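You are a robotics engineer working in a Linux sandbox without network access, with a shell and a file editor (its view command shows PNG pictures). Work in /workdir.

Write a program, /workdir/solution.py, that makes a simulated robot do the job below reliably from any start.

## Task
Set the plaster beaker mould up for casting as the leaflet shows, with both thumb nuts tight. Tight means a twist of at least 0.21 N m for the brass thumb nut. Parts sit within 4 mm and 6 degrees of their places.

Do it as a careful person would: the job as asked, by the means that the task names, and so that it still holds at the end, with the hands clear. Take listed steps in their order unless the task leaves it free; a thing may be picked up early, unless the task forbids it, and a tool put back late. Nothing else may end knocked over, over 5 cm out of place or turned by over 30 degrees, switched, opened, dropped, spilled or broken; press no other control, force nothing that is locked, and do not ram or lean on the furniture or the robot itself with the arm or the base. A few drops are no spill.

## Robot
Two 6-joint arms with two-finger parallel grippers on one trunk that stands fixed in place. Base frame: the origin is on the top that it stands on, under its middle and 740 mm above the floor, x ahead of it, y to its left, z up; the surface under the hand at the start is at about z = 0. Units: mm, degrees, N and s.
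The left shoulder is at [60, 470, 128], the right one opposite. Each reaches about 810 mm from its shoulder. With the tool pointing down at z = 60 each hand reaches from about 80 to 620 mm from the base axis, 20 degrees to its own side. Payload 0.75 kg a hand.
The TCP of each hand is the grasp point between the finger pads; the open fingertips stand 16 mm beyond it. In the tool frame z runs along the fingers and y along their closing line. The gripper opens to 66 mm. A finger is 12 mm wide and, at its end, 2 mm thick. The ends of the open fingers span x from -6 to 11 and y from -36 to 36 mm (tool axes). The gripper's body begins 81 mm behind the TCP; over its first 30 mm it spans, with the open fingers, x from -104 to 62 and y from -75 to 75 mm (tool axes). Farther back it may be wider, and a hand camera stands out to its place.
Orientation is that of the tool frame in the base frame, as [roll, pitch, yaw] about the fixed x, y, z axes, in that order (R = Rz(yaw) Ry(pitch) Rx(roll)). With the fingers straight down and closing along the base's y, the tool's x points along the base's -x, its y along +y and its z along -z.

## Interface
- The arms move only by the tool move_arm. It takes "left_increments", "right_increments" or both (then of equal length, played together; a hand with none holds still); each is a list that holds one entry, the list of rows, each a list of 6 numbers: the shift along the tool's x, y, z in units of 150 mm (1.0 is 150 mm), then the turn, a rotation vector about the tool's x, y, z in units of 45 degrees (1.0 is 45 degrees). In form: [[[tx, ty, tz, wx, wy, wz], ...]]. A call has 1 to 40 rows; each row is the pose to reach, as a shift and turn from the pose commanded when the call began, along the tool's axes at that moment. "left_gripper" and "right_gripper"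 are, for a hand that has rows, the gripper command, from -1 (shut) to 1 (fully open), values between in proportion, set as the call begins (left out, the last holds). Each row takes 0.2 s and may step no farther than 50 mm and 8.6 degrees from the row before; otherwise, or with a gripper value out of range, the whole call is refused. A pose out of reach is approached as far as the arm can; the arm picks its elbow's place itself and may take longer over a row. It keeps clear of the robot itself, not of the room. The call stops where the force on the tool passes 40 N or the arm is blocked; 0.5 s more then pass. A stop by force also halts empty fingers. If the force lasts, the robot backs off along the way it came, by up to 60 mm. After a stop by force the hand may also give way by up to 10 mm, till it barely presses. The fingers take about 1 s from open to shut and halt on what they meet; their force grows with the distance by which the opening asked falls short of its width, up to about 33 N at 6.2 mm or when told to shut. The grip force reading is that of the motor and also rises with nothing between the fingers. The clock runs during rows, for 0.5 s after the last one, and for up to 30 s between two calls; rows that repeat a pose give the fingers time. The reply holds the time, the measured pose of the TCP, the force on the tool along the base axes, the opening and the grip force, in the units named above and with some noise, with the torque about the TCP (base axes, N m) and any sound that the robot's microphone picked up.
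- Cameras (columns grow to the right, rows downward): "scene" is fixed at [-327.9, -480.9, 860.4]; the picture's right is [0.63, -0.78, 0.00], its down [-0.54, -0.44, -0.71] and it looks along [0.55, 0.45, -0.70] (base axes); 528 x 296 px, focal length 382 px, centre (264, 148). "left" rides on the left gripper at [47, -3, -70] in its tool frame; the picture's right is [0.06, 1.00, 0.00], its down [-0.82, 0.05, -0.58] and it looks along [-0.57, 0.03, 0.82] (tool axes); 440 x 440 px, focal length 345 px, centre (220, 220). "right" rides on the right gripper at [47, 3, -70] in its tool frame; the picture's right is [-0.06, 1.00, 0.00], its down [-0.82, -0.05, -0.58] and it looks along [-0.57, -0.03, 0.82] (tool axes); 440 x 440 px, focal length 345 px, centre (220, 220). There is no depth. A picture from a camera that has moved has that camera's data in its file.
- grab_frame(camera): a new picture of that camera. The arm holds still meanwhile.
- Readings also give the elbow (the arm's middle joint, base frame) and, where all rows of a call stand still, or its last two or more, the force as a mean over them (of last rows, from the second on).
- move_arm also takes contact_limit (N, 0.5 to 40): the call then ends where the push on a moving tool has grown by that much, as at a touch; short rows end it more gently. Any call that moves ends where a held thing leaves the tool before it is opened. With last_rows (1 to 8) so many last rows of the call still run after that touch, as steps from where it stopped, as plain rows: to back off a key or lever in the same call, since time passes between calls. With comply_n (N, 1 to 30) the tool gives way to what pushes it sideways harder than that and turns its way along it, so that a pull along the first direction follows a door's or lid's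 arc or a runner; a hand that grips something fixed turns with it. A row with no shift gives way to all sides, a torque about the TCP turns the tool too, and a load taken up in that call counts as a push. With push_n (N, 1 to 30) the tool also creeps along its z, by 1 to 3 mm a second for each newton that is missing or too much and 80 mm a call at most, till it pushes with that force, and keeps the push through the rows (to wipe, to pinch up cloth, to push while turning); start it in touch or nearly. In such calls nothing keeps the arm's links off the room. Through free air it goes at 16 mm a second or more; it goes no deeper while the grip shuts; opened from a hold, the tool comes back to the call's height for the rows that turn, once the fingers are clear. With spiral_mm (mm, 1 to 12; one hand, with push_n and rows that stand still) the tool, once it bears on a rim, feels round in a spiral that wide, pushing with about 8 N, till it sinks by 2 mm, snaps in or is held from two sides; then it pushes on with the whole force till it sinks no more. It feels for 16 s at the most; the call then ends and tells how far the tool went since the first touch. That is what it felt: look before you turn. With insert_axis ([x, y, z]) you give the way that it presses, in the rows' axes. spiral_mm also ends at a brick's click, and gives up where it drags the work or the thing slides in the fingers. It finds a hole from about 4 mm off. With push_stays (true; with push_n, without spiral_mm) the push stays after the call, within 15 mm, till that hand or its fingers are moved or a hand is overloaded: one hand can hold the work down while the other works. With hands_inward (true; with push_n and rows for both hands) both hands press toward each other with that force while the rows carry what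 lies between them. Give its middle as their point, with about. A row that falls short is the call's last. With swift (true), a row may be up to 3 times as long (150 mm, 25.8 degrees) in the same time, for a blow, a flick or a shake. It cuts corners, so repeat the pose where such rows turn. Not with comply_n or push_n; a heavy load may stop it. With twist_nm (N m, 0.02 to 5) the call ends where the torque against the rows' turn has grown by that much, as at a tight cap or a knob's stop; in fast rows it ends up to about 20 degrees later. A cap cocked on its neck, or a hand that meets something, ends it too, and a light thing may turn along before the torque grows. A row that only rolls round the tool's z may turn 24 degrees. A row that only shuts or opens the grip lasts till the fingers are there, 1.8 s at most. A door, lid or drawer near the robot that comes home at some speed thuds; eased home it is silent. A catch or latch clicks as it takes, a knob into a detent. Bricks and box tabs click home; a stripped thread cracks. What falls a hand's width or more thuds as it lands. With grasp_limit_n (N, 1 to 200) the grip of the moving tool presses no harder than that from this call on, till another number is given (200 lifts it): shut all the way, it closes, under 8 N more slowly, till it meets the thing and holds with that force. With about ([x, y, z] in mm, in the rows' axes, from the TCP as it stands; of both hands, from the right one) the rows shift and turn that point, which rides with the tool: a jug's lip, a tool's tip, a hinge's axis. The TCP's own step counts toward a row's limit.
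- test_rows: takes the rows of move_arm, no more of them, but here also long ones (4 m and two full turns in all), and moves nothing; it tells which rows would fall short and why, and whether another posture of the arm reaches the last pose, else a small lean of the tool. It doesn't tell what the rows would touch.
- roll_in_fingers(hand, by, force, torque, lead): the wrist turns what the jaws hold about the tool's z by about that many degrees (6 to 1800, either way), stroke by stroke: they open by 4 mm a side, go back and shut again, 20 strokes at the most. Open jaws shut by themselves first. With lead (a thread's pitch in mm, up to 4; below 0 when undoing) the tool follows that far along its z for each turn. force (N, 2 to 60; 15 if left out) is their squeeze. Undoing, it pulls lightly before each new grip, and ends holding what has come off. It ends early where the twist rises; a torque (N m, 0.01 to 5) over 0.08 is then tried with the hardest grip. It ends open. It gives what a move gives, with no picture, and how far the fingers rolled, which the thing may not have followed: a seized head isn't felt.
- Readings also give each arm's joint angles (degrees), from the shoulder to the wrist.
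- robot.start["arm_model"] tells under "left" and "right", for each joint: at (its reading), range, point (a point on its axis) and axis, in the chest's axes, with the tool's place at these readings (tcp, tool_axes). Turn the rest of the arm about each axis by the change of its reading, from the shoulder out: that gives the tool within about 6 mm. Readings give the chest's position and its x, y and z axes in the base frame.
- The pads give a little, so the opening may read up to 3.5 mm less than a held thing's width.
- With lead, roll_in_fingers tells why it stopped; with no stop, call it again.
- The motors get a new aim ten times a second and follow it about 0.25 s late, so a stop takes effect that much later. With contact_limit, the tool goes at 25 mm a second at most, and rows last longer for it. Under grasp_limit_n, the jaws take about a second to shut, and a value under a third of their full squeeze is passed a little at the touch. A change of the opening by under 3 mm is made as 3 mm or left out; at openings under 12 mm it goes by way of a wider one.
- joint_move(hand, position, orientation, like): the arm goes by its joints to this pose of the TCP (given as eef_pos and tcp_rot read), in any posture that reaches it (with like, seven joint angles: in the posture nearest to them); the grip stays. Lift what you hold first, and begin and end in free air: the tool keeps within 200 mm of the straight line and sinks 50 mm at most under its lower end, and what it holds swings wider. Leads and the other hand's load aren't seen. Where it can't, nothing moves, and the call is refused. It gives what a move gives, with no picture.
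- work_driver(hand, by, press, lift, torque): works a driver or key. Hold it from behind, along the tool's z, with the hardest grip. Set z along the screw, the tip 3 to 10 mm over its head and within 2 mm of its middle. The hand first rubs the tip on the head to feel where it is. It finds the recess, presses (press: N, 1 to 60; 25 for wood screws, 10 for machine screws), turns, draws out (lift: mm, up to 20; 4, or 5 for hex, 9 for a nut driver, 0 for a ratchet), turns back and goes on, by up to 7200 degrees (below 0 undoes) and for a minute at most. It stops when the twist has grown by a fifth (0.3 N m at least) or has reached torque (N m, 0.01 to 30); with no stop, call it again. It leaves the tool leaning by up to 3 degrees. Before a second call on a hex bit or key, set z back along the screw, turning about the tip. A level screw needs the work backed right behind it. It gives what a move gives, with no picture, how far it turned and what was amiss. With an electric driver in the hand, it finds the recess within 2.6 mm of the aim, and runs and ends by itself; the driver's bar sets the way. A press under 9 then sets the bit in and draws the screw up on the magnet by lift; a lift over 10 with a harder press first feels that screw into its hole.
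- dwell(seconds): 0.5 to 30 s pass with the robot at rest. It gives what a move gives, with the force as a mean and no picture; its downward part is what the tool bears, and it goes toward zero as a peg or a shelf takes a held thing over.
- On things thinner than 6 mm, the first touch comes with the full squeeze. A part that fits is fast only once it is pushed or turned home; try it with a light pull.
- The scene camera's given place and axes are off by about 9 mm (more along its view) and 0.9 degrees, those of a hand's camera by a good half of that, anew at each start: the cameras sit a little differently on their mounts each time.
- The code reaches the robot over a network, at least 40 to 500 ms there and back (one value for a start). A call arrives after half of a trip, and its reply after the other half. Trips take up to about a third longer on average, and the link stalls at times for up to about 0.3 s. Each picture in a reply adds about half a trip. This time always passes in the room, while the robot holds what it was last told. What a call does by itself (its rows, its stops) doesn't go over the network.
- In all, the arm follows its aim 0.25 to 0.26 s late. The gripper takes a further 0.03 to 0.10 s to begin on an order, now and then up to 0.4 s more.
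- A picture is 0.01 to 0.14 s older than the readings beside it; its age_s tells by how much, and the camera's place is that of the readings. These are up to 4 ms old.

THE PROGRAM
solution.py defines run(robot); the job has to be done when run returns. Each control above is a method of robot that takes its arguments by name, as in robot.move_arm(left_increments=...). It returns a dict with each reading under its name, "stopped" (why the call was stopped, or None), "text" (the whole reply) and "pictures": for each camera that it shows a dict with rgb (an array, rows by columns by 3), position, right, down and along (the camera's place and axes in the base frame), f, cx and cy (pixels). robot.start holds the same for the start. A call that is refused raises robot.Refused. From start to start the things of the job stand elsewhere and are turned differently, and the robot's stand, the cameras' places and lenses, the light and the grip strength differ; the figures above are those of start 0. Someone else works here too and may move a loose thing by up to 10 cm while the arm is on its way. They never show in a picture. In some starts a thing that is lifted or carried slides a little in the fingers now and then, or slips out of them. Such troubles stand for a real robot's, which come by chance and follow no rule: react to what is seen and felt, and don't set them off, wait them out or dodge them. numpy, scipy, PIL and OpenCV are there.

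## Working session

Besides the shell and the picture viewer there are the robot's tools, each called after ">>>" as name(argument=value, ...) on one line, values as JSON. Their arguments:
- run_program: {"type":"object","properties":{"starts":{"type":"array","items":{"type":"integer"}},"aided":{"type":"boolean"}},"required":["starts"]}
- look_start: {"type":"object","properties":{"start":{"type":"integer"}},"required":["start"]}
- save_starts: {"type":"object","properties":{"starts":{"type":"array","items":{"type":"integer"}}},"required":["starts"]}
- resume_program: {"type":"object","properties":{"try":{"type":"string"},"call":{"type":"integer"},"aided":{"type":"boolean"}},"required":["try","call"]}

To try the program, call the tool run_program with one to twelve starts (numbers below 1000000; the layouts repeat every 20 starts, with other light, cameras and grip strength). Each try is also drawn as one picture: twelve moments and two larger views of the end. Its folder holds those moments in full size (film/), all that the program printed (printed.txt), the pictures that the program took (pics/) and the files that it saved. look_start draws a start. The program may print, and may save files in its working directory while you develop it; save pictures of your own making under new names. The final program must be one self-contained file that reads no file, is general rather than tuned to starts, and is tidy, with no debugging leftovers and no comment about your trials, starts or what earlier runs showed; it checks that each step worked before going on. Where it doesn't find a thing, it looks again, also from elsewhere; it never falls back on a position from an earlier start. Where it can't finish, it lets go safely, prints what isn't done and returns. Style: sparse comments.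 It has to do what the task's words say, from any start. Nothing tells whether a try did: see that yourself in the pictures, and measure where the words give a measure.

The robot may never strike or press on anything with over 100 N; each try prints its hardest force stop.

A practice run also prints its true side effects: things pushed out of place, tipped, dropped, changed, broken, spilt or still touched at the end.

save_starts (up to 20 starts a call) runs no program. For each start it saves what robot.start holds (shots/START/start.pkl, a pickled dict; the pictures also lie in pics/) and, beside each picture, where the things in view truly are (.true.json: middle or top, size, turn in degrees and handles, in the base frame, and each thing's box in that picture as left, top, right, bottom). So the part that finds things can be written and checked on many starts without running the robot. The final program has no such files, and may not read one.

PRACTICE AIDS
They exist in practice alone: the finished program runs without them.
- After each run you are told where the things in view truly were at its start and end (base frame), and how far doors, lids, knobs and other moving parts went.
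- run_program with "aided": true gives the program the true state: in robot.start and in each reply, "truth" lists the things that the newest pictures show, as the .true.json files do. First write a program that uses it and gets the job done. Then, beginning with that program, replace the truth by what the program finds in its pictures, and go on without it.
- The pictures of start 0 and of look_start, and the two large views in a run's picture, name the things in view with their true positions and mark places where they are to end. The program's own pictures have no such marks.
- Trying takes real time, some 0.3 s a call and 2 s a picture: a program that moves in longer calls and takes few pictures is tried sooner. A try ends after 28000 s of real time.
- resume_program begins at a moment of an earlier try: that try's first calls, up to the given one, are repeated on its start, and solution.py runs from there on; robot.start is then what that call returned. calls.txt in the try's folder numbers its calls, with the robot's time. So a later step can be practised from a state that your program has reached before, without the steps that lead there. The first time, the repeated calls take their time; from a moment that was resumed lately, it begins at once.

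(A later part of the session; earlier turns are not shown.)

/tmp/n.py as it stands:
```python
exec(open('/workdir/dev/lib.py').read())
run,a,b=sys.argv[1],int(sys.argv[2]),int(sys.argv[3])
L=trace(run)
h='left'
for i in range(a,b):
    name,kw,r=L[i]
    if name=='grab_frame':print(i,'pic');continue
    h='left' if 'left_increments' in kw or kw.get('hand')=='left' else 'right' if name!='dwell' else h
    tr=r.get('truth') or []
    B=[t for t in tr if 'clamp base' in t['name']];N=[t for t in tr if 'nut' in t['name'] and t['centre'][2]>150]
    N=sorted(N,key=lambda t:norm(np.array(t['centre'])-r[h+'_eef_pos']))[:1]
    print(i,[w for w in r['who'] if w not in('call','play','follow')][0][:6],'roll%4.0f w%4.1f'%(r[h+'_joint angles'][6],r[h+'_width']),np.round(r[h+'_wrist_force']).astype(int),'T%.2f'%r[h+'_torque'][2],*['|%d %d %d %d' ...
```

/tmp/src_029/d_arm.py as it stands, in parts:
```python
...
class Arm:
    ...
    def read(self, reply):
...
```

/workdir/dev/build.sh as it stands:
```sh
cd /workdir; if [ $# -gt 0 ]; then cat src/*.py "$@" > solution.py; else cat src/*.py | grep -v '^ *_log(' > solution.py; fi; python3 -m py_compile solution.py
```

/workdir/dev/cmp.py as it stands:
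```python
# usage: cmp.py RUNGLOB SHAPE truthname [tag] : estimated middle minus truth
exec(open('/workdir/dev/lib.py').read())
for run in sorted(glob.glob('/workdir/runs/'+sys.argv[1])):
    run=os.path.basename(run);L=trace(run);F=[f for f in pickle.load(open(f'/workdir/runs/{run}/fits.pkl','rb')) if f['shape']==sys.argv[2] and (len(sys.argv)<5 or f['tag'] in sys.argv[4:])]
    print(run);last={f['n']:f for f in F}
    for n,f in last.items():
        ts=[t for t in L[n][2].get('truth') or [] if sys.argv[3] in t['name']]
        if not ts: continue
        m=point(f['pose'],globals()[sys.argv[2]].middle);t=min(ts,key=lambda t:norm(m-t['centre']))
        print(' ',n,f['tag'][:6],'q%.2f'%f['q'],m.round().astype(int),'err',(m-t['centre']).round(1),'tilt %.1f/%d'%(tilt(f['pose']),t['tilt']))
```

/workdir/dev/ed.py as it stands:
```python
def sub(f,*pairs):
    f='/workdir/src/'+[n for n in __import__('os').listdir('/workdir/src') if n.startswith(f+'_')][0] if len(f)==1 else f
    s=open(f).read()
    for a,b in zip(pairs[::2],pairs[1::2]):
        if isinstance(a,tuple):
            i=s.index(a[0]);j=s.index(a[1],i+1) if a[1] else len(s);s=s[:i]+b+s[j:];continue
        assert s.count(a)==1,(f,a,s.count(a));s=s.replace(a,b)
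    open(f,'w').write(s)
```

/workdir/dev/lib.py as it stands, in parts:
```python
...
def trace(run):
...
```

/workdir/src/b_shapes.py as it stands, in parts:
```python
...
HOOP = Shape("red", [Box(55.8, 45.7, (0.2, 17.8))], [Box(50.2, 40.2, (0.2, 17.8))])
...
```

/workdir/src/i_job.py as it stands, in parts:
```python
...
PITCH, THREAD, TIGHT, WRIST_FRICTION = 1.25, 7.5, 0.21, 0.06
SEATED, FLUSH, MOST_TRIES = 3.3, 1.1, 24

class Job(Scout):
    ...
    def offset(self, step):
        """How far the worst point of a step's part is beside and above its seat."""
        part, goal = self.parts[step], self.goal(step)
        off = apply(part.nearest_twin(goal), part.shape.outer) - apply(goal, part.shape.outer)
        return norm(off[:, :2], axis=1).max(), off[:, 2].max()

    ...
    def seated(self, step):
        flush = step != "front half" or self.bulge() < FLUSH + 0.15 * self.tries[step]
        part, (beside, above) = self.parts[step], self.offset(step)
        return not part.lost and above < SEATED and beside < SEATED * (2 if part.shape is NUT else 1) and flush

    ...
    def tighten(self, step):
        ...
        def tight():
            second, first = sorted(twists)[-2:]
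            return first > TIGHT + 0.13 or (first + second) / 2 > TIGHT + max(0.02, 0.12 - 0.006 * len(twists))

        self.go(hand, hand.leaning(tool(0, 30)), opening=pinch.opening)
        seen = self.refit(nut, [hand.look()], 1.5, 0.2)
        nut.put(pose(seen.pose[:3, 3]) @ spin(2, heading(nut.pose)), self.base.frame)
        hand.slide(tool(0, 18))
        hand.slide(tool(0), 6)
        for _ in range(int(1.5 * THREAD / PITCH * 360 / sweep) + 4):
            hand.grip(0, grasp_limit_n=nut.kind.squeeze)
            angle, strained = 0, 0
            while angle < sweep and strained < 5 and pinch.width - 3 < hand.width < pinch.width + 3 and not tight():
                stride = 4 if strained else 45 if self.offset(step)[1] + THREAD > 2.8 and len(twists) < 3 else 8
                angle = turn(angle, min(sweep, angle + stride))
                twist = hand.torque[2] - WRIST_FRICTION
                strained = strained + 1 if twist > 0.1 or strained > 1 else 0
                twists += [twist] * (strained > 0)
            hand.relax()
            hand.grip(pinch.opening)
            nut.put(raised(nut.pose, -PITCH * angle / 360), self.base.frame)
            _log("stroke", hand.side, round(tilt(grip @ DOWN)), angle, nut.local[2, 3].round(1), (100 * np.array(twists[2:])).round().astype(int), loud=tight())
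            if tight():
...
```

```bash
cd /workdir; python3 /tmp/n.py 029_start33 562 580; python3 /tmp/n.py 029_start21 798 812;  python3 /tmp/n.py 029_start39 612 626
```

```text
562 turn roll  46 w26.9 [ -7 -11  -1] T0.08 |298 4 101 -1 |386 2 174 -99 
563 relax roll  46 w26.9 [ -4 -10  -6] T0.10 |298 4 101 -1 |386 2 174 -99 
564 grip roll  46 w43.8 [-1 -2 -2] T-0.03 |298 4 101 -1 |386 2 174 -99 
565 turn roll -60 w43.8 [-8 -8 -4] T-0.09 |298 4 101 -1 |386 2 174 -99 
566 grip roll -60 w26.9 [-9 -9  0] T-0.07 |298 4 101 -1 |386 2 174 -99 
567 grip roll -60 w26.9 [-8 -8  0] T-0.03 |298 4 101 -1 |386 2 174 -99 
568 turn roll  -8 w26.9 [4 6 4] T0.03 |298 4 101 -1 |386 2 174 -144 
569 turn roll  46 w26.9 [ -6 -12   0] T0.13 |298 4 101 -1 |386 2 174 170 
570 relax roll  46 w26.9 [ -5 -11  -4] T0.06 |298 4 101 -1 |386 2 174 170 
571 grip roll  46 w43.8 [-3 -7 -4] T0.02 |298 4 101 -1 |386 2 174 170 
572 turn roll -60 w43.8 [-7 -9 -4] T-0.08 |298 4 101 -1 |386 2 174 170 
573 grip roll -60 w26.9 [-9 -9  0] T-0.06 |298 4 101 -1 |386 2 174 170 
574 grip roll -60 w26.9 [-8 -9  0] T-0.06 |298 4 101 -1 |386 2 174 170 
575 turn roll  -9 w26.9 [6 6 3] T0.52 |298 4 101 -1 |386 2 174 130 
576 relax roll  -9 w26.9 [-4 -5  0] T0.12 |298 4 101 -1 |386 2 174 130 
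577 grip roll  -9 w44.2 [-2 -4 -2] T0.01 |298 4 101 -1 |386 2 174 130 
578 swing roll  -9 w44.2 [-6 -8 -4] T-0.03 |298 4 101 -1 |386 2 174 130 
579 swing roll -53 w65.9 [6 8 5] T-0.01 |298 4 101 -1 |386 2 174 130 
798 turn roll -36 w26.9 [-6  6  0] T0.06 |281 9 101 -169 |368 26 174 72 
799 turn roll -45 w26.9 [-6  7  0] T0.04 |281 9 101 -169 |368 26 174 64 
800 turn roll -53 w26.9 [-8  8  1] T0.05 |281 9 101 -169 |368 26 174 56 
801 turn roll -61 w26.9 [-8  9  0] T0.12 |281 9 101 -169 |368 26 174 48 
802 relax roll -61 w26.9 [ 2 -2  1] T-0.04 |281 9 101 -169 |368 26 174 48 
803 grip roll -61 w43.9 [ 2 -2 -1] T0.01 |281 9 101 -169 |368 26 174 48 
804 turn roll  70 w43.9 [-4 10 -4] T-0.08 |281 9 101 -169 |368 26 174 48 
805 grip roll  70 w28.6 [-4  8  0] T-0.04 |281 9 101 -169 |368 26 174 48 
806 grip roll  70 w28.6 [-4  9  0] T-0.06 |281 9 101 -169 |368 26 174 48 
807 turn roll  63 w28.7 [  5 -12   3] T0.43 |281 9 101 -169 |368 26 174 40 
808 relax roll  63 w28.7 [ 0 -2  0] T0.12 |281 9 101 -169 |368 26 174 40 
809 grip roll  63 w43.7 [ 1 -2  2] T0.03 |281 9 101 -169 |368 26 174 40 
810 swing roll  61 w43.7 [-4 10 -4] T-0.03 |281 9 101 -169 |368 26 174 40 
811 swing roll  52 w65.8 [ 4 -9  4] T0.08 |281 9 101 -169 |368 26 174 40 
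612 turn roll  56 w26.9 [ -6 -12   1] T0.13 |307 16 101 -25 |386 -22 174 72 
613 relax roll  56 w26.9 [-2 -4 -2] T0.07 |307 16 101 -25 |386 -22 174 72 
614 grip roll  56 w43.9 [-2 -5 -3] T0.05 |307 16 101 -25 |386 -22 174 72 
615 turn roll -45 w43.9 [-7 -8 -3] T-0.04 |307 16 101 -25 |386 -22 174 72 
616 grip roll -45 w26.9 [-6 -6  0] T0.01 |307 16 101 -25 |386 -22 174 72 
617 grip roll -45 w26.9 [-7 -6 -1] T0.07 |307 16 101 -25 |386 -22 174 72 
618 turn roll -36 w26.9 [10  9  2] T0.12 |307 16 101 -25 |386 -22 174 64 
619 turn roll -28 w26.9 [8 8 2] T0.15 |307 16 101 -25 |386 -22 174 57 
620 turn roll -18 w26.9 [5 5 0] T0.04 |307 16 101 -25 |386 -22 174 49 
621 turn roll -11 w27.2 [8 7 1] T0.62 |307 16 101 -25 |386 -22 174 46 
622 relax roll -11 w27.2 [2 4 2] T0.01 |307 16 101 -25 |386 -22 174 46 
623 grip roll -11 w44.1 [5 7 4] T-0.01 |307 16 101 -25 |386 -22 174 46 
624 swing roll -10 w44.2 [-4 -5 -3] T0.02 |307 16 101 -25 |386 -22 174 46 
625 swing roll   2 w66.0 [6 8 4] T0.00 |307 16 101 -25 |386 -22 174 46 
```

```bash
cd /workdir; cat > /tmp/m.py <<'E'
exec(open('/workdir/dev/lib.py').read())
for run in sorted(sum([glob.glob('/workdir/runs/'+a) for a in sys.argv[1:]],[])):
    run=os.path.basename(run)
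    if not os.path.exists(f'/workdir/runs/{run}/trace.pkl'):continue
    L=trace(run);S=[]
    for i,(name,kw,r) in enumerate(L):
        if isinstance(r,str) or name!='move_arm':continue
        if 'turn' in r['who']:
            h='left' if 'left_increments' in kw else 'right'
            if r[h+'_width']>35:continue
            N=sorted([t for t in r.get('truth') or [] if 'nut' in t['name']],key=lambda t:norm(np.array(t['centre'])-r[h+'_eef_pos']))[:1]
            R=Rotation.from_euler('xyz',r[h+'_tcp_rot'],degrees=True).as_matrix();S.append((N[0]['yaw'] if N else 0,r[h+'_torque'][2],-R[:,2]@r[h+'_torque'],np.degrees(np.arccos(-R[2,2])),r[h+'_width']))
        elif S and 'tighten' not in r['who']:
            print(run[1:3],run[9:],i,'lean%2.0f'%S[-1][3],' '.join('%d:%.0f/%.0f'%((s[0]-S[-1][0])%360,100*s[1],100*s[2]) for s in S[-7:]),'free max %.0f/%.0f'%tuple(100*np.max([s[1:3] for s in S[:-7] or S],0)));S=[]
E
python3 /tmp/m.py '027_*' '029_*'
```

```text
27 10 605 lean 3 33:4/5 25:3/3 17:5/6 14:6/5 6:26/27 3:39/40 0:48/49 free max 10/11
27 10 888 lean10 47:6/-3 39:10/-1 31:9/3 23:8/10 14:13/0 7:25/25 0:42/38 free max 12/14
27 12 550 lean 1 37:6/6 28:3/3 20:2/2 12:10/10 5:22/22 2:31/31 0:37/37 free max 12/12
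27 12 774 lean 3 27:6/7 19:9/10 15:11/11 7:20/21 5:26/27 2:30/31 0:37/38 free max 10/10
27 14 586 lean 4 35:7/5 27:3/2 19:8/6 11:14/14 8:20/22 2:37/35 0:50/49 free max 13/12
27 14 820 lean 6 38:8/4 30:2/-0 22:9/9 14:13/13 10:20/19 4:37/37 0:52/49 free max 12/10
27 7 666 lean 3 38:7/8 30:7/8 22:5/5 14:8/9 6:22/22 3:36/36 0:46/46 free max 9/10
27 7 971 lean27 9:19/7 4:17/7 1:19/10 1:23/14 1:12/5 1:-5/-11 0:62/50 free max 24/15
27 8 585 lean 3 36:3/3 28:4/4 20:6/6 12:9/8 4:22/22 2:35/34 0:37/36 free max 10/10
27 8 810 lean 4 25:-2/-1 21:6/5 13:9/9 6:26/26 3:31/30 1:35/35 0:34/36 free max 9/10
27 9 663 lean17 33:6/4 24:6/-6 22:6/-6 14:9/-5 6:24/8 3:34/24 0:40/29 free max 12/12
27 9 897 lean 4 37:5/6 29:4/5 21:5/6 13:9/9 6:24/24 3:33/33 0:41/40 free max 9/10
29 20 522 lean 2 40:3/4 32:5/5 24:4/4 16:6/6 9:15/15 5:35/35 0:45/45 free max 10/10
29 20 769 lean 3 28:2/2 24:6/6 15:7/8 8:22/23 5:32/32 3:37/37 0:47/46 free max 11/10
29 21 599 lean 2 29:2/2 25:6/6 17:7/7 9:17/17 6:27/27 2:37/37 0:47/47 free max 11/11
29 21 810 lean24 47:3/-3 39:3/-4 32:6/1 24:4/-1 16:5/-0 8:12/5 0:43/22 free max 11/10
29 22 549 lean 1 37:8/8 29:2/2 21:4/4 13:11/11 9:14/14 2:36/36 0:40/40 free max 9/9
29 22 777 lean 5 27:5/5 23:8/4 15:8/4 8:20/20 5:32/30 2:33/30 0:47/46 free max 11/11
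29 23 599 lean 2 27:4/4 24:10/10 15:7/8 7:21/22 5:28/28 2:37/37 0:43/43 free max 10/10
29 23 855 lean26 28:9/-2 26:13/-0 17:10/-9 10:18/12 6:29/20 3:33/21 0:41/29 free max 14/15
29 26 523 lean 3 32:4/4 23:8/9 16:6/7 8:26/26 5:31/31 3:36/35 0:48/47 free max 9/9
29 26 753 lean 0 37:6/6 29:3/3 21:7/7 13:5/5 6:20/20 2:26/26 0:40/40 free max 11/11
29 31 650 lean16 39:8/8 31:3/2 23:5/0 15:8/-2 7:20/7 3:32/22 0:42/31 free max 13/14
29 31 884 lean 2 38:6/6 30:6/6 22:5/6 14:8/8 7:24/24 3:32/32 0:42/42 free max 11/11
29 33 578 lean25 265:3/-10 221:13/-7 175:7/-10 131:8/-0 86:3/-2 40:13/-4 0:52/36 free max 13/5
29 33 787 lean 2 41:10/9 33:5/5 25:1/1 17:3/3 10:15/15 3:32/32 0:43/43 free max 10/10
29 35 597 lean 2 32:7/6 24:2/2 16:9/9 8:19/18 5:28/28 3:28/29 0:41/40 free max 10/10
29 35 870 lean11 38:7/2 29:7/3 21:6/4 13:10/5 6:23/20 4:27/27 0:45/41 free max 15/11
29 37 610 lean 2 28:4/3 24:6/6 16:6/6 9:23/23 5:29/29 2:38/38 0:47/48 free max 9/9
29 37 982 lean 1 33:4/4 25:5/5 21:3/3 14:6/6 6:19/19 2:29/29 0:40/40 free max 10/10
29 38 541 lean 2 38:5/5 30:8/9 21:6/7 14:11/12 10:10/10 3:34/34 0:40/40 free max 9/10
29 38 763 lean 1 33:4/4 24:5/5 20:10/10 12:8/8 5:22/22 2:31/31 0:42/42 free max 10/10
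29 39 624 lean18 37:10/11 28:7/9 26:13/6 18:12/6 11:15/12 3:4/6 0:62/57 free max 16/11
29 39 840 lean 1 32:5/5 24:7/7 16:8/8 9:17/17 5:29/29 2:36/36 0:44/44 free max 9/9/tmp/m.py:12: RuntimeWarning: invalid value encountered in arccos
  R=Rotation.from_euler('xyz',r[h+'_tcp_rot'],degrees=True).as_matrix();S.append((N[0]['yaw'] if N else 0,r[h+'_torque'][2],-R[:,2]@r[h+'_torque'],np.degrees(np.arccos(-R[2,2])),r[h+'_width']))
```

```bash
cd /workdir; cat > /tmp/e.py <<'E'
exec(open('/workdir/dev/ed.py').read())
sub('i','''            return first > TIGHT + 0.13 or (first + second) / 2 > TIGHT + max(0.02, 0.12 - 0.006 * len(twists))
''','''            plain = first > TIGHT + 0.13 and second > TIGHT - 0.04
            return plain or (first + second) / 2 > TIGHT + max(0.02, 0.12 - 0.006 * len(twists))
''','''                stride = 4 if strained else 45 if self.offset(step)[1] + THREAD > 2.8 and len(twists) < 3 else 8
''','''                room = (self.offset(step)[1] + THREAD) * (len(twists) < 3)
                stride = 4 if strained else 45 if room > 3.8 else 20 if room > 2.6 else 8
''','MOST_TRIES = 3.3, 1.1, 24','MOST_TRIES = 3.3, 1.1, 30',
'''        return not part.lost and above < SEATED and beside''','''        above -= np.clip(0.5 * (self.presses - 6), 0, 1.5) * (part.shape is HOOP)
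        return not part.lost and above < SEATED and beside''')
E
python3 /tmp/e.py; sh dev/build.sh dev/tail.py
(for i in $(seq 1 60); do sleep 40; echo $(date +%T) $(free -m | awk 'NR==2{print $3}') $(ps aux | grep -c python); done > /tmp/mon.txt 2>&1 &)
```

```text
(no output)
```

>>> run_program(starts=[36,40,42,44,45,46,47,53,55,58], aided=true)

```text
start 36: the program ran to its end; ended at 1446 s after 889 calls; force stops 0; side effects: none; picture: runs/031_start36/film.png
truly, at the start (base frame, mm): mould clamp base middle [277.0, 47.0, 101.0], turned 11.0 degrees; plaster foot block middle [410.0, 315.0, 29.0], turned -90.0 degrees; plaster mould half middle [302.0, 315.0, 50.0], turned -90.0 degrees; plaster mould half middle [123.0, 318.0, 43.0], turned 71.0 degrees; mould hoop middle [421.0, -357.0, 19.0], turned -75.0 degrees; plaster pouring collar middle [352.0, 198.0, 28.0], turned -29.0 degrees; wooden clamp bar middle [203.0, -297.0, 18.0], turned 5.0 degrees; slip funnel middle [452.0, -33.0, 39.0], turned 113.0 degrees; brass thumb nut middle [304.0, -132.0, 21.0], turned -109.0 degrees; brass thumb nut middle [311.0, -211.0, 21.0], turned 131.0 degrees; mould board middle [325.0, 25.0, 6.0], turned -90.0 degrees; wooden funnel ring middle [415.0, -150.0, 24.0], turned -90.0 degrees; mould leaflet middle [597.0, 290.0, 133.0], turned -91.0 degrees
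truly, at the end (base frame, mm): mould clamp base middle [278.0, 48.0, 101.0], turned 11.0 degrees; plaster foot block middle [278.0, 47.0, 50.0], turned -169.0 degrees; plaster mould half middle [274.0, 68.0, 91.0], turned 12.0 degrees; plaster mould half middle [284.0, 26.0, 91.0], turned -168.0 degrees; mould hoop middle [279.0, 47.0, 112.0], turned 12.0 degrees; plaster pouring collar middle [280.0, 47.0, 137.0], turned -42.0 degrees; wooden clamp bar middle [278.0, 47.0, 159.0], turned -169.0 degrees; slip funnel middle [277.0, 46.0, 172.0], turned 126.0 degrees; brass thumb nut middle [191.0, 31.0, 174.0], turned 40.0 degrees; brass thumb nut middle [364.0, 64.0, 174.0], turned 28.0 degrees; orange t-shirt middle [309.0, 571.0, 35.0], its own corners (two of the hem, then the upper outer ends) [[229.0, 576.0, 2.0], [306.0, 595.0, 2.0], [326.0, 471.0, 1.0], [249.0, 643.0, 3.0]], the middle of its top edge [402.0, 519.0, 2.0], 18% lying open; mould leaflet middle [597.0, 290.0, 133.0], turned -91.0 degrees; wooden funnel ring middle [415.0, -150.0, 24.0], turned -90.0 degrees
foot@77 p1 l1 s1|rear@107 p1 l1 s1|fron@138 p1 l1 s1|hoop@346 p2 l2 s16|coll@376 p1 l1 s1|bar@414 p1 l1 s1|<624 stroke left 0 8 154.3 [14 21 41]>firs@628 p1 l1 s2|<851 stroke left 0 176 153.9 [18 22 35]>seco@855 p1 l1 s2|funn@889 p1 l1 s1|The mould is set up.

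start 40: the program ran to its end; ended at 1465 s after 838 calls; force stops 0; side effects: none; picture: runs/031_start40/film.png
truly, at the start (base frame, mm): mould clamp base middle [325.0, 25.0, 101.0], turned -90.0 degrees; plaster foot block middle [410.0, 315.0, 29.0], turned -90.0 degrees; plaster mould half middle [269.0, 316.0, 50.0], turned -22.0 degrees; plaster mould half middle [133.0, 261.0, 45.0], turned -57.0 degrees; mould hoop middle [389.0, -351.0, 20.0], turned 28.0 degrees; plaster pouring collar middle [382.0, 199.0, 28.0], turned -144.0 degrees; wooden clamp bar middle [167.0, -244.0, 18.0], turned -20.0 degrees; slip funnel middle [443.0, -2.0, 39.0], turned -104.0 degrees; brass thumb nut middle [272.0, -133.0, 21.0], turned -13.0 degrees; brass thumb nut middle [354.0, -227.0, 21.0], turned -152.0 degrees; mould board middle [325.0, 25.0, 6.0], turned -90.0 degrees; wooden funnel ring middle [415.0, -150.0, 24.0], turned -90.0 degrees; mould leaflet middle [591.0, 320.0, 133.0], turned -90.0 degrees
truly, at the end (base frame, mm): mould clamp base middle [324.0, 25.0, 101.0], turned -90.0 degrees; plaster foot block middle [324.0, 25.0, 50.0], turned -90.0 degrees; plaster mould half middle [346.0, 26.0, 91.0], turned -90.0 degrees; plaster mould half middle [302.0, 26.0, 91.0], turned 90.0 degrees; mould hoop middle [324.0, 26.0, 112.0], turned 90.0 degrees; plaster pouring collar middle [324.0, 26.0, 137.0], turned -133.0 degrees; wooden clamp bar middle [324.0, 24.0, 159.0], turned 90.0 degrees; slip funnel middle [325.0, 23.0, 172.0], turned -107.0 degrees; brass thumb nut middle [324.0, 113.0, 174.0], turned -2.0 degrees; brass thumb nut middle [324.0, -63.0, 174.0], turned -146.0 degrees; orange t-shirt middle [309.0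, 571.0, 35.0], its own corners (two of the hem, then the upper outer ends) [[229.0, 576.0, 2.0], [306.0, 595.0, 2.0], [326.0, 471.0, 1.0], [249.0, 643.0, 3.0]], the middle of its top edge [402.0, 519.0, 2.0], 18% lying open; mould leaflet middle [591.0, 320.0, 133.0], turned -90.0 degrees; wooden funnel ring middle [415.0, -150.0, 24.0], turned -90.0 degrees
foot@76 p1 l1 s1|rear@105 p1 l1 s1|fron@136 p1 l1 s1|<140 ! the hoop isn't where it was><156 found [ 359 -420   10] 0>hoop@309 p2 l1 s12|coll@338 p1 l1 s1|bar@375 p1 l1 s1|<562 stroke right 0 8 154.9 [23 40]>firs@566 p1 l1 s2|<801 stroke left 0 28 153.6 [30 39]>seco@805 p1 l1 s2|funn@838 p1 l1 s1|The mould is set up.

start 42: the program ran to its end; ended at 1349 s after 845 calls; force stops 0; side effects: none; picture: runs/031_start42/film.png
truly, at the start (base frame, mm): mould clamp base middle [312.0, 119.0, 101.0], turned 90.0 degrees; plaster foot block middle [460.0, 365.0, 29.0], turned -90.0 degrees; plaster mould half middle [365.0, 330.0, 50.0], turned 107.0 degrees; plaster mould half middle [273.0, 333.0, 50.0], turned 101.0 degrees; mould hoop middle [485.0, -268.0, 21.0], turned 154.0 degrees; plaster pouring collar middle [445.0, 201.0, 28.0], turned 176.0 degrees; wooden clamp bar middle [173.0, -194.0, 14.0], turned 126.0 degrees; slip funnel middle [511.0, -21.0, 39.0], turned -100.0 degrees; brass thumb nut middle [352.0, -68.0, 21.0], turned 7.0 degrees; brass thumb nut middle [330.0, -236.0, 21.0], turned -174.0 degrees; mould board middle [375.0, 75.0, 6.0], turned -90.0 degrees; wooden funnel ring middle [465.0, -100.0, 24.0], turned -90.0 degrees; mould leaflet middle [640.0, 345.0, 133.0], turned -90.0 degrees
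truly, at the end (base frame, mm): mould clamp base middle [311.0, 120.0, 101.0], turned 90.0 degrees; plaster foot block middle [312.0, 119.0, 50.0], turned -90.0 degrees; plaster mould half middle [290.0, 119.0, 91.0], turned 91.0 degrees; plaster mould half middle [334.0, 119.0, 91.0], turned -89.0 degrees; mould hoop middle [312.0, 119.0, 112.0], turned 91.0 degrees; plaster pouring collar middle [312.0, 120.0, 137.0], turned 159.0 degrees; wooden clamp bar middle [311.0, 120.0, 159.0], turned 90.0 degrees; slip funnel middle [309.0, 121.0, 172.0], turned -106.0 degrees; brass thumb nut middle [311.0, 208.0, 174.0], turned 27.0 degrees; brass thumb nut middle [311.0, 32.0, 174.0], turned -28.0 degrees; orange t-shirt middle [359.0, 621.0, 35.0], its own corners (two of the hem, then the upper outer ends) [[279.0, 626.0, 2.0], [356.0, 645.0, 2.0], [376.0, 521.0, 1.0], [299.0, 693.0, 3.0]], the middle of its top edge [452.0, 569.0, 2.0], 18% lying open; mould leaflet middle [640.0, 345.0, 133.0], turned -90.0 degrees
foot@77 p1 l1 s1|rear@106 p1 l1 s1|fron@139 p1 l1 s1|hoop@276 p1 l1 s10|coll@308 p1 l1 s1|bar@346 p1 l1 s1|<568 stroke left 0 180.0 154.0 [26 39]>firs@572 p1 l1 s2|<808 stroke left 6 40 153.7 [20 26 43]>seco@812 p1 l1 s2|funn@845 p1 l1 s1|The mould is set up.

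start 44: the program ran to its end; ended at 1718 s after 942 calls; force stops 0; side effects: none; picture: runs/031_start44/film.png
truly, at the start (base frame, mm): mould clamp base middle [369.0, 43.0, 101.0], turned 2.0 degrees; plaster foot block middle [460.0, 365.0, 29.0], turned -90.0 degrees; plaster mould half middle [352.0, 365.0, 50.0], turned -90.0 degrees; plaster mould half middle [239.0, 321.0, 50.0], turned 136.0 degrees; mould hoop middle [507.0, -235.0, 21.0], turned 25.0 degrees; plaster pouring collar middle [368.0, 180.0, 28.0], turned -150.0 degrees; wooden clamp bar middle [191.0, -226.0, 16.0], turned 27.0 degrees; slip funnel middle [465.0, -100.0, 43.0], turned -90.0 degrees; brass thumb nut middle [365.0, -94.0, 21.0], turned 76.0 degrees; brass thumb nut middle [330.0, -227.0, 21.0], turned -10.0 degrees; mould board middle [375.0, 75.0, 6.0], turned -90.0 degrees; wooden funnel ring middle [465.0, -100.0, 24.0], turned -90.0 degrees; mould leaflet middle [640.0, 345.0, 133.0], turned -90.0 degrees
truly, at the end (base frame, mm): mould clamp base middle [367.0, 45.0, 101.0], turned 2.0 degrees; plaster foot block middle [368.0, 46.0, 50.0], turned -178.0 degrees; plaster mould half middle [371.0, 25.0, 91.0], turned -175.0 degrees; plaster mould half middle [367.0, 69.0, 91.0], turned 5.0 degrees; mould hoop middle [369.0, 47.0, 112.0], turned 5.0 degrees; plaster pouring collar middle [368.0, 46.0, 137.0], turned -160.0 degrees; wooden clamp bar middle [368.0, 46.0, 159.0], turned -178.0 degrees; slip funnel middle [366.0, 46.0, 172.0], turned -60.0 degrees; brass thumb nut middle [279.0, 42.0, 174.0], turned 80.0 degrees; brass thumb nut middle [455.0, 49.0, 174.0], turned -133.0 degrees; orange t-shirt middle [359.0, 621.0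, 35.0], its own corners (two of the hem, then the upper outer ends) [[279.0, 626.0, 2.0], [356.0, 645.0, 2.0], [376.0, 521.0, 1.0], [299.0, 693.0, 3.0]], the middle of its top edge [452.0, 569.0, 2.0], 18% lying open; mould leaflet middle [640.0, 345.0, 133.0], turned -90.0 degrees
foot@92 p1 l2 s1|rear@121 p1 l1 s1|fron@187 p2 l2 s3|hoop@321 p1 l1 s10|coll@349 p1 l1 s1|bar@386 p1 l1 s1|<680 stroke left 30 24 153.7 [18 20 36]>firs@684 p1 l1 s2|<904 stroke left 0 172 153.9 [25 36]>seco@908 p1 l1 s2|funn@942 p1 l1 s1|The mould is set up.

start 45: the program ran to its end; ended at 1557 s after 967 calls; force stops 0; side effects: none; picture: runs/031_start45/film.png
truly, at the start (base frame, mm): mould clamp base middle [315.0, 182.0, 101.0], turned 1.0 degrees; plaster foot block middle [472.0, 431.0, 29.0], turned -73.0 degrees; plaster mould half middle [352.0, 365.0, 50.0], turned -90.0 degrees; plaster mould half middle [242.0, 436.0, 50.0], turned 102.0 degrees; mould hoop middle [497.0, -287.0, 19.0], turned 36.0 degrees; plaster pouring collar middle [386.0, 51.0, 28.0], turned 2.0 degrees; wooden clamp bar middle [201.0, -184.0, 15.0], turned -77.0 degrees; slip funnel middle [465.0, -100.0, 43.0], turned -90.0 degrees; brass thumb nut middle [340.0, -51.0, 21.0], turned -61.0 degrees; brass thumb nut middle [351.0, -291.0, 21.0], turned 130.0 degrees; wooden funnel ring middle [465.0, -100.0, 24.0], turned -90.0 degrees; mould board middle [375.0, 75.0, 6.0], turned -90.0 degrees; mould leaflet middle [640.0, 345.0, 133.0], turned -90.0 degrees
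truly, at the end (base frame, mm): mould clamp base middle [318.0, 183.0, 101.0], turned 1.0 degrees; plaster foot block middle [319.0, 182.0, 50.0], turned 1.0 degrees; plaster mould half middle [320.0, 160.0, 91.0], turned -179.0 degrees; plaster mould half middle [319.0, 204.0, 91.0], turned 1.0 degrees; mould hoop middle [320.0, 182.0, 111.0], turned -179.0 degrees; plaster pouring collar middle [319.0, 182.0, 137.0], turned -4.0 degrees; wooden clamp bar middle [318.0, 184.0, 159.0], turned 0.0 degrees; slip funnel middle [317.0, 184.0, 172.0], turned 95.0 degrees; brass thumb nut middle [406.0, 185.0, 174.0], turned -55.0 degrees; brass thumb nut middle [230.0, 182.0, 174.0], turned 120.0 degrees; orange t-shirt middle [359.0, 621.0, 35.0], its own corners (two of the hem, then the upper outer ends) [[279.0, 626.0, 2.0], [356.0, 645.0, 2.0], [376.0, 521.0, 1.0], [299.0, 693.0, 3.0]], the middle of its top edge [452.0, 569.0, 2.0], 18% lying open; mould leaflet middle [640.0, 345.0, 133.0], turned -90.0 degrees
foot@75 p1 l1 s1|rear@104 p1 l1 s1|fron@136 p1 l1 s1|hoop@260 p2 l1 s8|coll@289 p1 l1 s1|bar@344 p1 l2 s1|<582 stroke left 0 172 153.0 [18 28 31 46]>firs@586 p1 l1 s2|<848 stroke left 0 176 153.5 [19 31 36]>seco@852 p2 l1 s2|<876 ! slip><912 found [ 344 -186   40] 0>funn@967 p3 l1 s1|The mould is set up.

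start 46: the program ran to its end; ended at 1813 s after 907 calls; force stops 0; side effects: none; picture: runs/031_start46/film.png
truly, at the start (base frame, mm): mould clamp base middle [325.0, 25.0, 101.0], turned -90.0 degrees; plaster foot block middle [410.0, 315.0, 29.0], turned -90.0 degrees; plaster mould half middle [302.0, 315.0, 50.0], turned -90.0 degrees; plaster mould half middle [203.0, 253.0, 50.0], turned 67.0 degrees; mould hoop middle [453.0, -312.0, 21.0], turned -16.0 degrees; plaster pouring collar middle [333.0, 196.0, 28.0], turned -88.0 degrees; wooden clamp bar middle [157.0, -230.0, 17.0], turned 139.0 degrees; slip funnel middle [438.0, -67.0, 39.0], turned -84.0 degrees; brass thumb nut middle [352.0, -174.0, 21.0], turned -152.0 degrees; brass thumb nut middle [346.0, -250.0, 21.0], turned -3.0 degrees; mould board middle [325.0, 25.0, 6.0], turned -90.0 degrees; wooden funnel ring middle [415.0, -150.0, 24.0], turned -90.0 degrees; mould leaflet middle [594.0, 294.0, 133.0], turned -89.0 degrees
truly, at the end (base frame, mm): mould clamp base middle [325.0, 23.0, 101.0], turned -90.0 degrees; plaster foot block middle [326.0, 23.0, 50.0], turned -90.0 degrees; plaster mould half middle [304.0, 22.0, 91.0], turned 90.0 degrees; plaster mould half middle [348.0, 22.0, 91.0], turned -90.0 degrees; mould hoop middle [326.0, 22.0, 112.0], turned 90.0 degrees; plaster pouring collar middle [326.0, 21.0, 137.0], turned -104.0 degrees; wooden clamp bar middle [325.0, 23.0, 159.0], turned 90.0 degrees; slip funnel middle [325.0, 22.0, 172.0], turned -124.0 degrees; brass thumb nut middle [325.0, -65.0, 174.0], turned 102.0 degrees; brass thumb nut middle [326.0, 111.0, 174.0], turned -101.0 degrees; orange t-shirt middle [309.0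, 571.0, 35.0], its own corners (two of the hem, then the upper outer ends) [[229.0, 576.0, 2.0], [306.0, 595.0, 2.0], [326.0, 471.0, 1.0], [249.0, 643.0, 3.0]], the middle of its top edge [402.0, 519.0, 2.0], 18% lying open; mould leaflet middle [594.0, 294.0, 133.0], turned -89.0 degrees; wooden funnel ring middle [415.0, -150.0, 24.0], turned -90.0 degrees
foot@92 p1 l2 s1|rear@119 p1 l1 s1|<128 ! slip><145 found [304 310  49] 0>fron@179 p2 l1 s1|hoop@353 p1 l1 s12|coll@382 p1 l1 s1|bar@424 p1 l1 s1|<434 ! slip><454 found [ 354 -219   21] 179><490 found [ 328 -172   21] 0><684 stroke right 0 28 154.8 [25 36]>firs@688 p3 l1 s2|<871 stroke left 0 172 154.9 [11 18 27 38]>seco@875 p1 l1 s2|funn@907 p1 l1 s1|The mould is set up.

start 47: the program ran to its end; ended at 1840 s after 971 calls; force stops 0; side effects: none; picture: runs/031_start47/film.png
truly, at the start (base frame, mm): mould clamp base middle [356.0, 55.0, 101.0], turned 171.0 degrees; plaster foot block middle [410.0, 315.0, 29.0], turned -90.0 degrees; plaster mould half middle [302.0, 315.0, 50.0], turned -90.0 degrees; plaster mould half middle [151.0, 268.0, 47.0], turned 16.0 degrees; mould hoop middle [416.0, -253.0, 21.0], turned -99.0 degrees; plaster pouring collar middle [345.0, 200.0, 28.0], turned -12.0 degrees; wooden clamp bar middle [219.0, -261.0, 18.0], turned 101.0 degrees; slip funnel middle [399.0, -76.0, 39.0], turned -176.0 degrees; brass thumb nut middle [342.0, -78.0, 21.0], turned -87.0 degrees; brass thumb nut middle [370.0, -356.0, 13.0], turned 87.0 degrees; wooden funnel ring middle [415.0, -150.0, 24.0], turned -90.0 degrees; mould board middle [325.0, 25.0, 6.0], turned -90.0 degrees; mould leaflet middle [593.0, 306.0, 133.0], turned -90.0 degrees
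truly, at the end (base frame, mm): mould clamp base middle [357.0, 54.0, 101.0], turned 171.0 degrees; plaster foot block middle [358.0, 54.0, 50.0], turned 171.0 degrees; plaster mould half middle [355.0, 32.0, 91.0], turned 171.0 degrees; plaster mould half middle [362.0, 75.0, 91.0], turned -9.0 degrees; mould hoop middle [358.0, 54.0, 112.0], turned 171.0 degrees; plaster pouring collar middle [358.0, 54.0, 137.0], turned -20.0 degrees; wooden clamp bar middle [357.0, 54.0, 159.0], turned 171.0 degrees; slip funnel middle [356.0, 54.0, 172.0], turned 175.0 degrees; brass thumb nut middle [270.0, 67.0, 174.0], turned -60.0 degrees; brass thumb nut middle [444.0, 40.0, 174.0], turned -165.0 degrees; orange t-shirt middle [309.0, 571.0, 35.0], its own corners (two of the hem, then the upper outer ends) [[229.0, 576.0, 2.0], [306.0, 595.0, 2.0], [326.0, 471.0, 1.0], [249.0, 643.0, 3.0]], the middle of its top edge [402.0, 519.0, 2.0], 18% lying open; mould leaflet middle [593.0, 306.0, 133.0], turned -90.0 degrees; wooden funnel ring middle [415.0, -150.0, 24.0], turned -90.0 degrees
foot@75 p1 l1 s1|<77 ! the half isn't where it was><92 found [235 246  50] 0>rear@123 p2 l1 s1|fron@153 p1 l1 s1|<166 ! a place is out of the right arm's reach><191 found [ 320 -217   23] 0>hoop@342 p2 l1 s14|coll@371 p1 l1 s1|bar@433 p2 l1 s1|<653 stroke left 0 168 153.9 [18 28 35]>firs@657 p1 l1 s2|<934 stroke left 24 90.0 154.1 [31 36]>seco@938 p1 l1 s2|funn@971 p1 l1 s1|The mould is set up.

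start 53: the program ran to its end; ended at 1534 s after 897 calls; force stops 0; side effects: none; picture: runs/031_start53/film.png
truly, at the start (base frame, mm): mould clamp base middle [296.0, 4.0, 101.0], turned -1.0 degrees; plaster foot block middle [400.0, 312.0, 29.0], turned -90.0 degrees; plaster mould half middle [305.0, 356.0, 50.0], turned 81.0 degrees; plaster mould half middle [163.0, 268.0, 50.0], turned 168.0 degrees; mould hoop middle [455.0, -333.0, 18.0], turned -165.0 degrees; plaster pouring collar middle [315.0, 177.0, 28.0], turned -145.0 degrees; wooden clamp bar middle [137.0, -213.0, 15.0], turned 118.0 degrees; slip funnel middle [407.0, -153.0, 43.0], turned -90.0 degrees; brass thumb nut middle [276.0, -101.0, 21.0], turned -107.0 degrees; brass thumb nut middle [328.0, -292.0, 21.0], turned -91.0 degrees; mould board middle [316.0, 22.0, 6.0], turned -90.0 degrees; wooden funnel ring middle [407.0, -153.0, 24.0], turned -90.0 degrees; mould leaflet middle [599.0, 320.0, 133.0], turned -90.0 degrees
truly, at the end (base frame, mm): mould clamp base middle [298.0, 3.0, 101.0], turned -1.0 degrees; plaster foot block middle [299.0, 3.0, 50.0], turned 179.0 degrees; plaster mould half middle [300.0, 25.0, 91.0], turned -1.0 degrees; plaster mould half middle [299.0, -19.0, 91.0], turned 179.0 degrees; mould hoop middle [299.0, 3.0, 112.0], turned -1.0 degrees; plaster pouring collar middle [299.0, 4.0, 137.0], turned -129.0 degrees; wooden clamp bar middle [298.0, 2.0, 159.0], turned -1.0 degrees; slip funnel middle [296.0, 2.0, 172.0], turned -156.0 degrees; brass thumb nut middle [210.0, 5.0, 174.0], turned 165.0 degrees; brass thumb nut middle [386.0, 1.0, 174.0], turned 149.0 degrees; orange t-shirt middle [309.0, 571.0, 35.0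], its own corners (two of the hem, then the upper outer ends) [[229.0, 576.0, 2.0], [306.0, 595.0, 2.0], [326.0, 471.0, 1.0], [249.0, 643.0, 3.0]], the middle of its top edge [402.0, 519.0, 2.0], 18% lying open; mould leaflet middle [599.0, 320.0, 133.0], turned -90.0 degrees; wooden funnel ring middle [407.0, -153.0, 24.0], turned -90.0 degrees
foot@75 p1 l1 s1|rear@108 p1 l1 s1|<118 ! slip><135 found [191 152  50] 0>fron@165 p2 l1 s2|hoop@339 p1 l1 s14|coll@371 p1 l1 s1|bar@409 p1 l1 s1|<621 stroke right 24 24 156.6 [31 35]>firs@625 p1 l1 s2|<860 stroke left 0 88 153.9 [25 30 34]>seco@864 p1 l1 s2|funn@897 p1 l1 s1|The mould is set up.

start 55: the program ran to its end; ended at 1643 s after 1023 calls; force stops 0; side effects: none; picture: runs/031_start55/film.png
truly, at the start (base frame, mm): mould clamp base middle [368.0, 146.0, 101.0], turned 156.0 degrees; plaster foot block middle [460.0, 365.0, 29.0], turned -90.0 degrees; plaster mould half middle [352.0, 365.0, 50.0], turned -90.0 degrees; plaster mould half middle [242.0, 430.0, 50.0], turned -71.0 degrees; mould hoop middle [446.0, -308.0, 19.0], turned -26.0 degrees; plaster pouring collar middle [495.0, -24.0, 28.0], turned 176.0 degrees; wooden clamp bar middle [200.0, -196.0, 16.0], turned 48.0 degrees; slip funnel middle [465.0, -100.0, 43.0], turned -90.0 degrees; brass thumb nut middle [403.0, -118.0, 21.0], turned 82.0 degrees; brass thumb nut middle [319.0, -223.0, 21.0], turned 11.0 degrees; mould board middle [375.0, 75.0, 6.0], turned -90.0 degrees; wooden funnel ring middle [465.0, -100.0, 24.0], turned -90.0 degrees; mould leaflet middle [640.0, 345.0, 133.0], turned -90.0 degrees
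truly, at the end (base frame, mm): mould clamp base middle [370.0, 145.0, 101.0], turned 156.0 degrees; plaster foot block middle [371.0, 145.0, 50.0], turned 155.0 degrees; plaster mould half middle [362.0, 125.0, 91.0], turned 155.0 degrees; plaster mould half middle [381.0, 165.0, 91.0], turned -25.0 degrees; mould hoop middle [372.0, 145.0, 112.0], turned 155.0 degrees; plaster pouring collar middle [373.0, 144.0, 137.0], turned -171.0 degrees; wooden clamp bar middle [370.0, 145.0, 159.0], turned 156.0 degrees; slip funnel middle [370.0, 146.0, 172.0], turned -68.0 degrees; brass thumb nut middle [450.0, 108.0, 174.0], turned 78.0 degrees; brass thumb nut middle [290.0, 181.0, 174.0], turned 96.0 degrees; orange t-shirt middle [359.0, 621.0, 35.0], its own corners (two of the hem, then the upper outer ends) [[279.0, 626.0, 2.0], [356.0, 645.0, 2.0], [376.0, 521.0, 1.0], [299.0, 693.0, 3.0]], the middle of its top edge [452.0, 569.0, 2.0], 18% lying open; mould leaflet middle [640.0, 345.0, 133.0], turned -90.0 degrees
foot@91 p1 l2 s1|rear@124 p1 l1 s1|fron@155 p1 l1 s1|hoop@291 p2 l1 s10|coll@321 p1 l1 s1|bar@384 p2 l1 s1|<672 stroke left 0 12 153.0 [25 25 24 24 21 16 21 20 23 22 17 25]>firs@676 p2 l1 s2|<940 stroke left 12 68 154.0 [22 32 26 29]>seco@944 p2 l1 s2|<988 found [272  -3  41] 0>funn@1023 p2 l1 s1|The mould is set up.

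start 58: the program ran to its end; ended at 1984 s after 692 calls; force stops 4, the hardest at 56 N; side effects: none; picture: runs/031_start58/film.png
truly, at the start (base frame, mm): mould clamp base middle [315.0, 36.0, 101.0], turned -89.0 degrees; plaster foot block middle [394.0, 327.0, 29.0], turned -89.0 degrees; plaster mould half middle [286.0, 325.0, 50.0], turned -89.0 degrees; plaster mould half middle [158.0, 259.0, 50.0], turned 128.0 degrees; mould hoop middle [454.0, -327.0, 18.0], turned -77.0 degrees; plaster pouring collar middle [411.0, 213.0, 28.0], turned -89.0 degrees; wooden clamp bar middle [165.0, -248.0, 18.0], turned 58.0 degrees; slip funnel middle [439.0, 19.0, 39.0], turned -81.0 degrees; brass thumb nut middle [423.0, 105.0, 21.0], turned 102.0 degrees; brass thumb nut middle [315.0, -215.0, 21.0], turned -87.0 degrees; wooden funnel ring middle [409.0, -138.0, 24.0], turned -89.0 degrees; mould board middle [315.0, 36.0, 6.0], turned -89.0 degrees; mould leaflet middle [590.0, 295.0, 133.0], turned -90.0 degrees
truly, at the end (base frame, mm): mould clamp base middle [315.0, 35.0, 101.0], turned -89.0 degrees; plaster foot block middle [315.0, 35.0, 51.0], turned -89.0 degrees; plaster mould half middle [437.0, 18.0, 52.0], turned -131.0 degrees; plaster mould half middle [287.0, 34.0, 92.0], turned 93.0 degrees; mould hoop middle [456.0, 2.0, 59.0], turned 49.0 degrees; plaster pouring collar middle [411.0, 213.0, 28.0], turned -89.0 degrees; wooden clamp bar middle [165.0, -248.0, 18.0], turned 58.0 degrees; slip funnel middle [574.0, 22.0, 19.0], turned -18.0 degrees; brass thumb nut middle [421.0, 104.0, 21.0], turned 117.0 degrees; brass thumb nut middle [315.0, -215.0, 21.0], turned -87.0 degrees; orange t-shirt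 middle [309.0, 571.0, 35.0], its own corners (two of the hem, then the upper outer ends) [[229.0, 576.0, 2.0], [306.0, 595.0, 2.0], [326.0, 471.0, 1.0], [249.0, 643.0, 3.0]], the middle of its top edge [402.0, 519.0, 2.0], 18% lying open; mould leaflet middle [590.0, 295.0, 133.0], turned -90.0 degrees
foot@77 p1 l1 s1|rear@107 p1 l1 s1|fron@138 p1 l1 s1|<273 found [458   5  61] 80><273 UNDO front half><279 UNDO rear half><315 ! no grip takes the half to its place><348 ! the half is not in sight><399 ! the half is not in sight><438 ! the half is not in sight><448 ! there is no free way><460 ! there is no free way><498 ! the half is not in sight><531 ! the half is not in sight><564 ! the half is not in sight><609 ! the half is not in sight><624 found [ 435 -563  183] 179><633 ! the grip missed the half><644 ! stopped in row 7 (right hand): the force on the tool passed its limit ><659 ! stopped in row 7 (right hand): the force on the tool passed its limit ><674 ! stopped in row 7 (right hand): the force on the tool passed its limit ><689 ! stopped in row 7 (right hand): the force on the tool passed its limit >Stopped: the rear half can't be brought home.
Not done: rear half, front half, hoop, collar, bar, first nut, second nut, funnel.
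```

```bash
cd /workdir; head -5 /tmp/mon.txt; awk '$1>=138 && $1<=316' runs/031_start58/log.txt | grep -v review | cut -c1-110; python3 dev/cmp.py 031_start58 HOOP hoop | head -40
```

```text
13:02:19 945 42
13:02:59 1793 42
13:03:39 2169 42
13:04:19 1822 42
13:04:59 1866 42
148 held 0.91 0.5 [ 0.2 -0.1 -0.2 -0.3 -0.3 -0.6]
151 held 0.88 0.5 [-0.  -0.   0.   0.2  0.  -0.1]
180 held 0.89 2.13993874279264 [-0.7  1.  -2.3  2.7 -6.  -0.3]
180 low [ 3.7 21.7] [-2.1 -1.  16.4 -1.6 -4.2 -0.1]
185 saw 0.93 [ 3.6 28.8] bulge 0.4
187 saw 0.86 [ 3.4 28.9] bulge 0.2
203 saw 0.89 [ 4.3 32.9] bulge 0.8
206 saw 0.88 [ 4.5 33.6] bulge 0.8
206 plan left lean 9 
217 held 0.94 0.5 [-0.1  0.4 -0.1  0.5  0.2 -0.1]
219 held 0.94 0.5 [-0.1  0.1 -0.1  0.3  0.2 -0.2]
245 held 0.91 0.5 [-0.1  0.5 -0.1  0.2  0.3  0.1]
245 low [ 2.6 24.2] [ 0.2  2.  18.4  6.2 -1.  -0.3]
250 saw 0.00 [ 4.7 26. ] bulge 4.9
253 saw 0.00 [ 4.7 25.3] bulge 4.8
259 saw 0.00 [ 6.9 28.1] bulge 4.6
261 saw 0.00 [ 6.7 27.4] bulge 4.6
273 hunt 0.58/3
273 found [458   5  61] 80
273 UNDO front half
277 saw 0.40 [6.6 2.5] 
279 saw 0.41 [3.4 1.7] 
279 UNDO rear half
315 hunt 0.53/3
315 ! no grip takes the half to its place
031_start58
  140 take q0.93 [ 457 -326   18] err [ 3.5  1.  -0.3] tilt 7.6/7
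  142 take q0.86 [ 457 -325   18] err [3.4 1.6 0.4] tilt 7.1/7
  148 held q0.91 [ 457 -325   43] err [3.3 1.4 0.7] tilt 7.5/7
  151 held q0.88 [320  37 167] err [2.7 1.1 1.5] tilt 5.2/5
  180 held q0.89 [316  41 127] err [ 2.1  2.6 -4.6] tilt 4.5/7
  185 saw q0.97 [317  39 133] err [2.7 1.2 1.1] tilt 6.6/7
  187 saw q0.84 [317  39 133] err [2.7 0.6 1.2] tilt 6.8/7
  203 saw q0.91 [316  38 133] err [2.3 0.5 0.8] tilt 8.9/9
  206 saw q0.90 [316  39 133] err [2.2 0.6 0.7] tilt 9.5/9
  209 take q0.97 [316  40 132] err [2.3 1.6 0.1] tilt 9.0/9
  211 take q0.97 [316  40 132] err [2.2 1.8 0.2] tilt 9.5/9
  217 held q0.94 [317  40 156] err [2.4 1.7 1. ] tilt 9.4/9
  219 held q0.94 [315  38 166] err [2.  3.  0.9] tilt 5.8/6
  245 held q0.91 [318  37 129] err [ 3.6  1.9 -5.7] tilt 6.2/4
  250 saw q0.19 [317  37 132] err [-138.5   35.1   73.1] tilt 5.6/100
  253 saw q0.15 [318  37 132] err [-138.4   35.    73.2] tilt 5.0/100
  259 saw q0.23 [313  43 129] err [-142.6   40.7   70.1] tilt 8.8/100
  261 saw q0.17 [314  43 127] err [-142.4   40.9   68. ] tilt 11.7/100
  273 hunt q0.58 [458   5  61] err [2.  2.6 1.7] tilt 80.1/100
```

```bash
cd /workdir; python3 dev/show.py 031_start58 150 275 -z 0.7 -c 6 -q -p
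```

```text
(no output)
```

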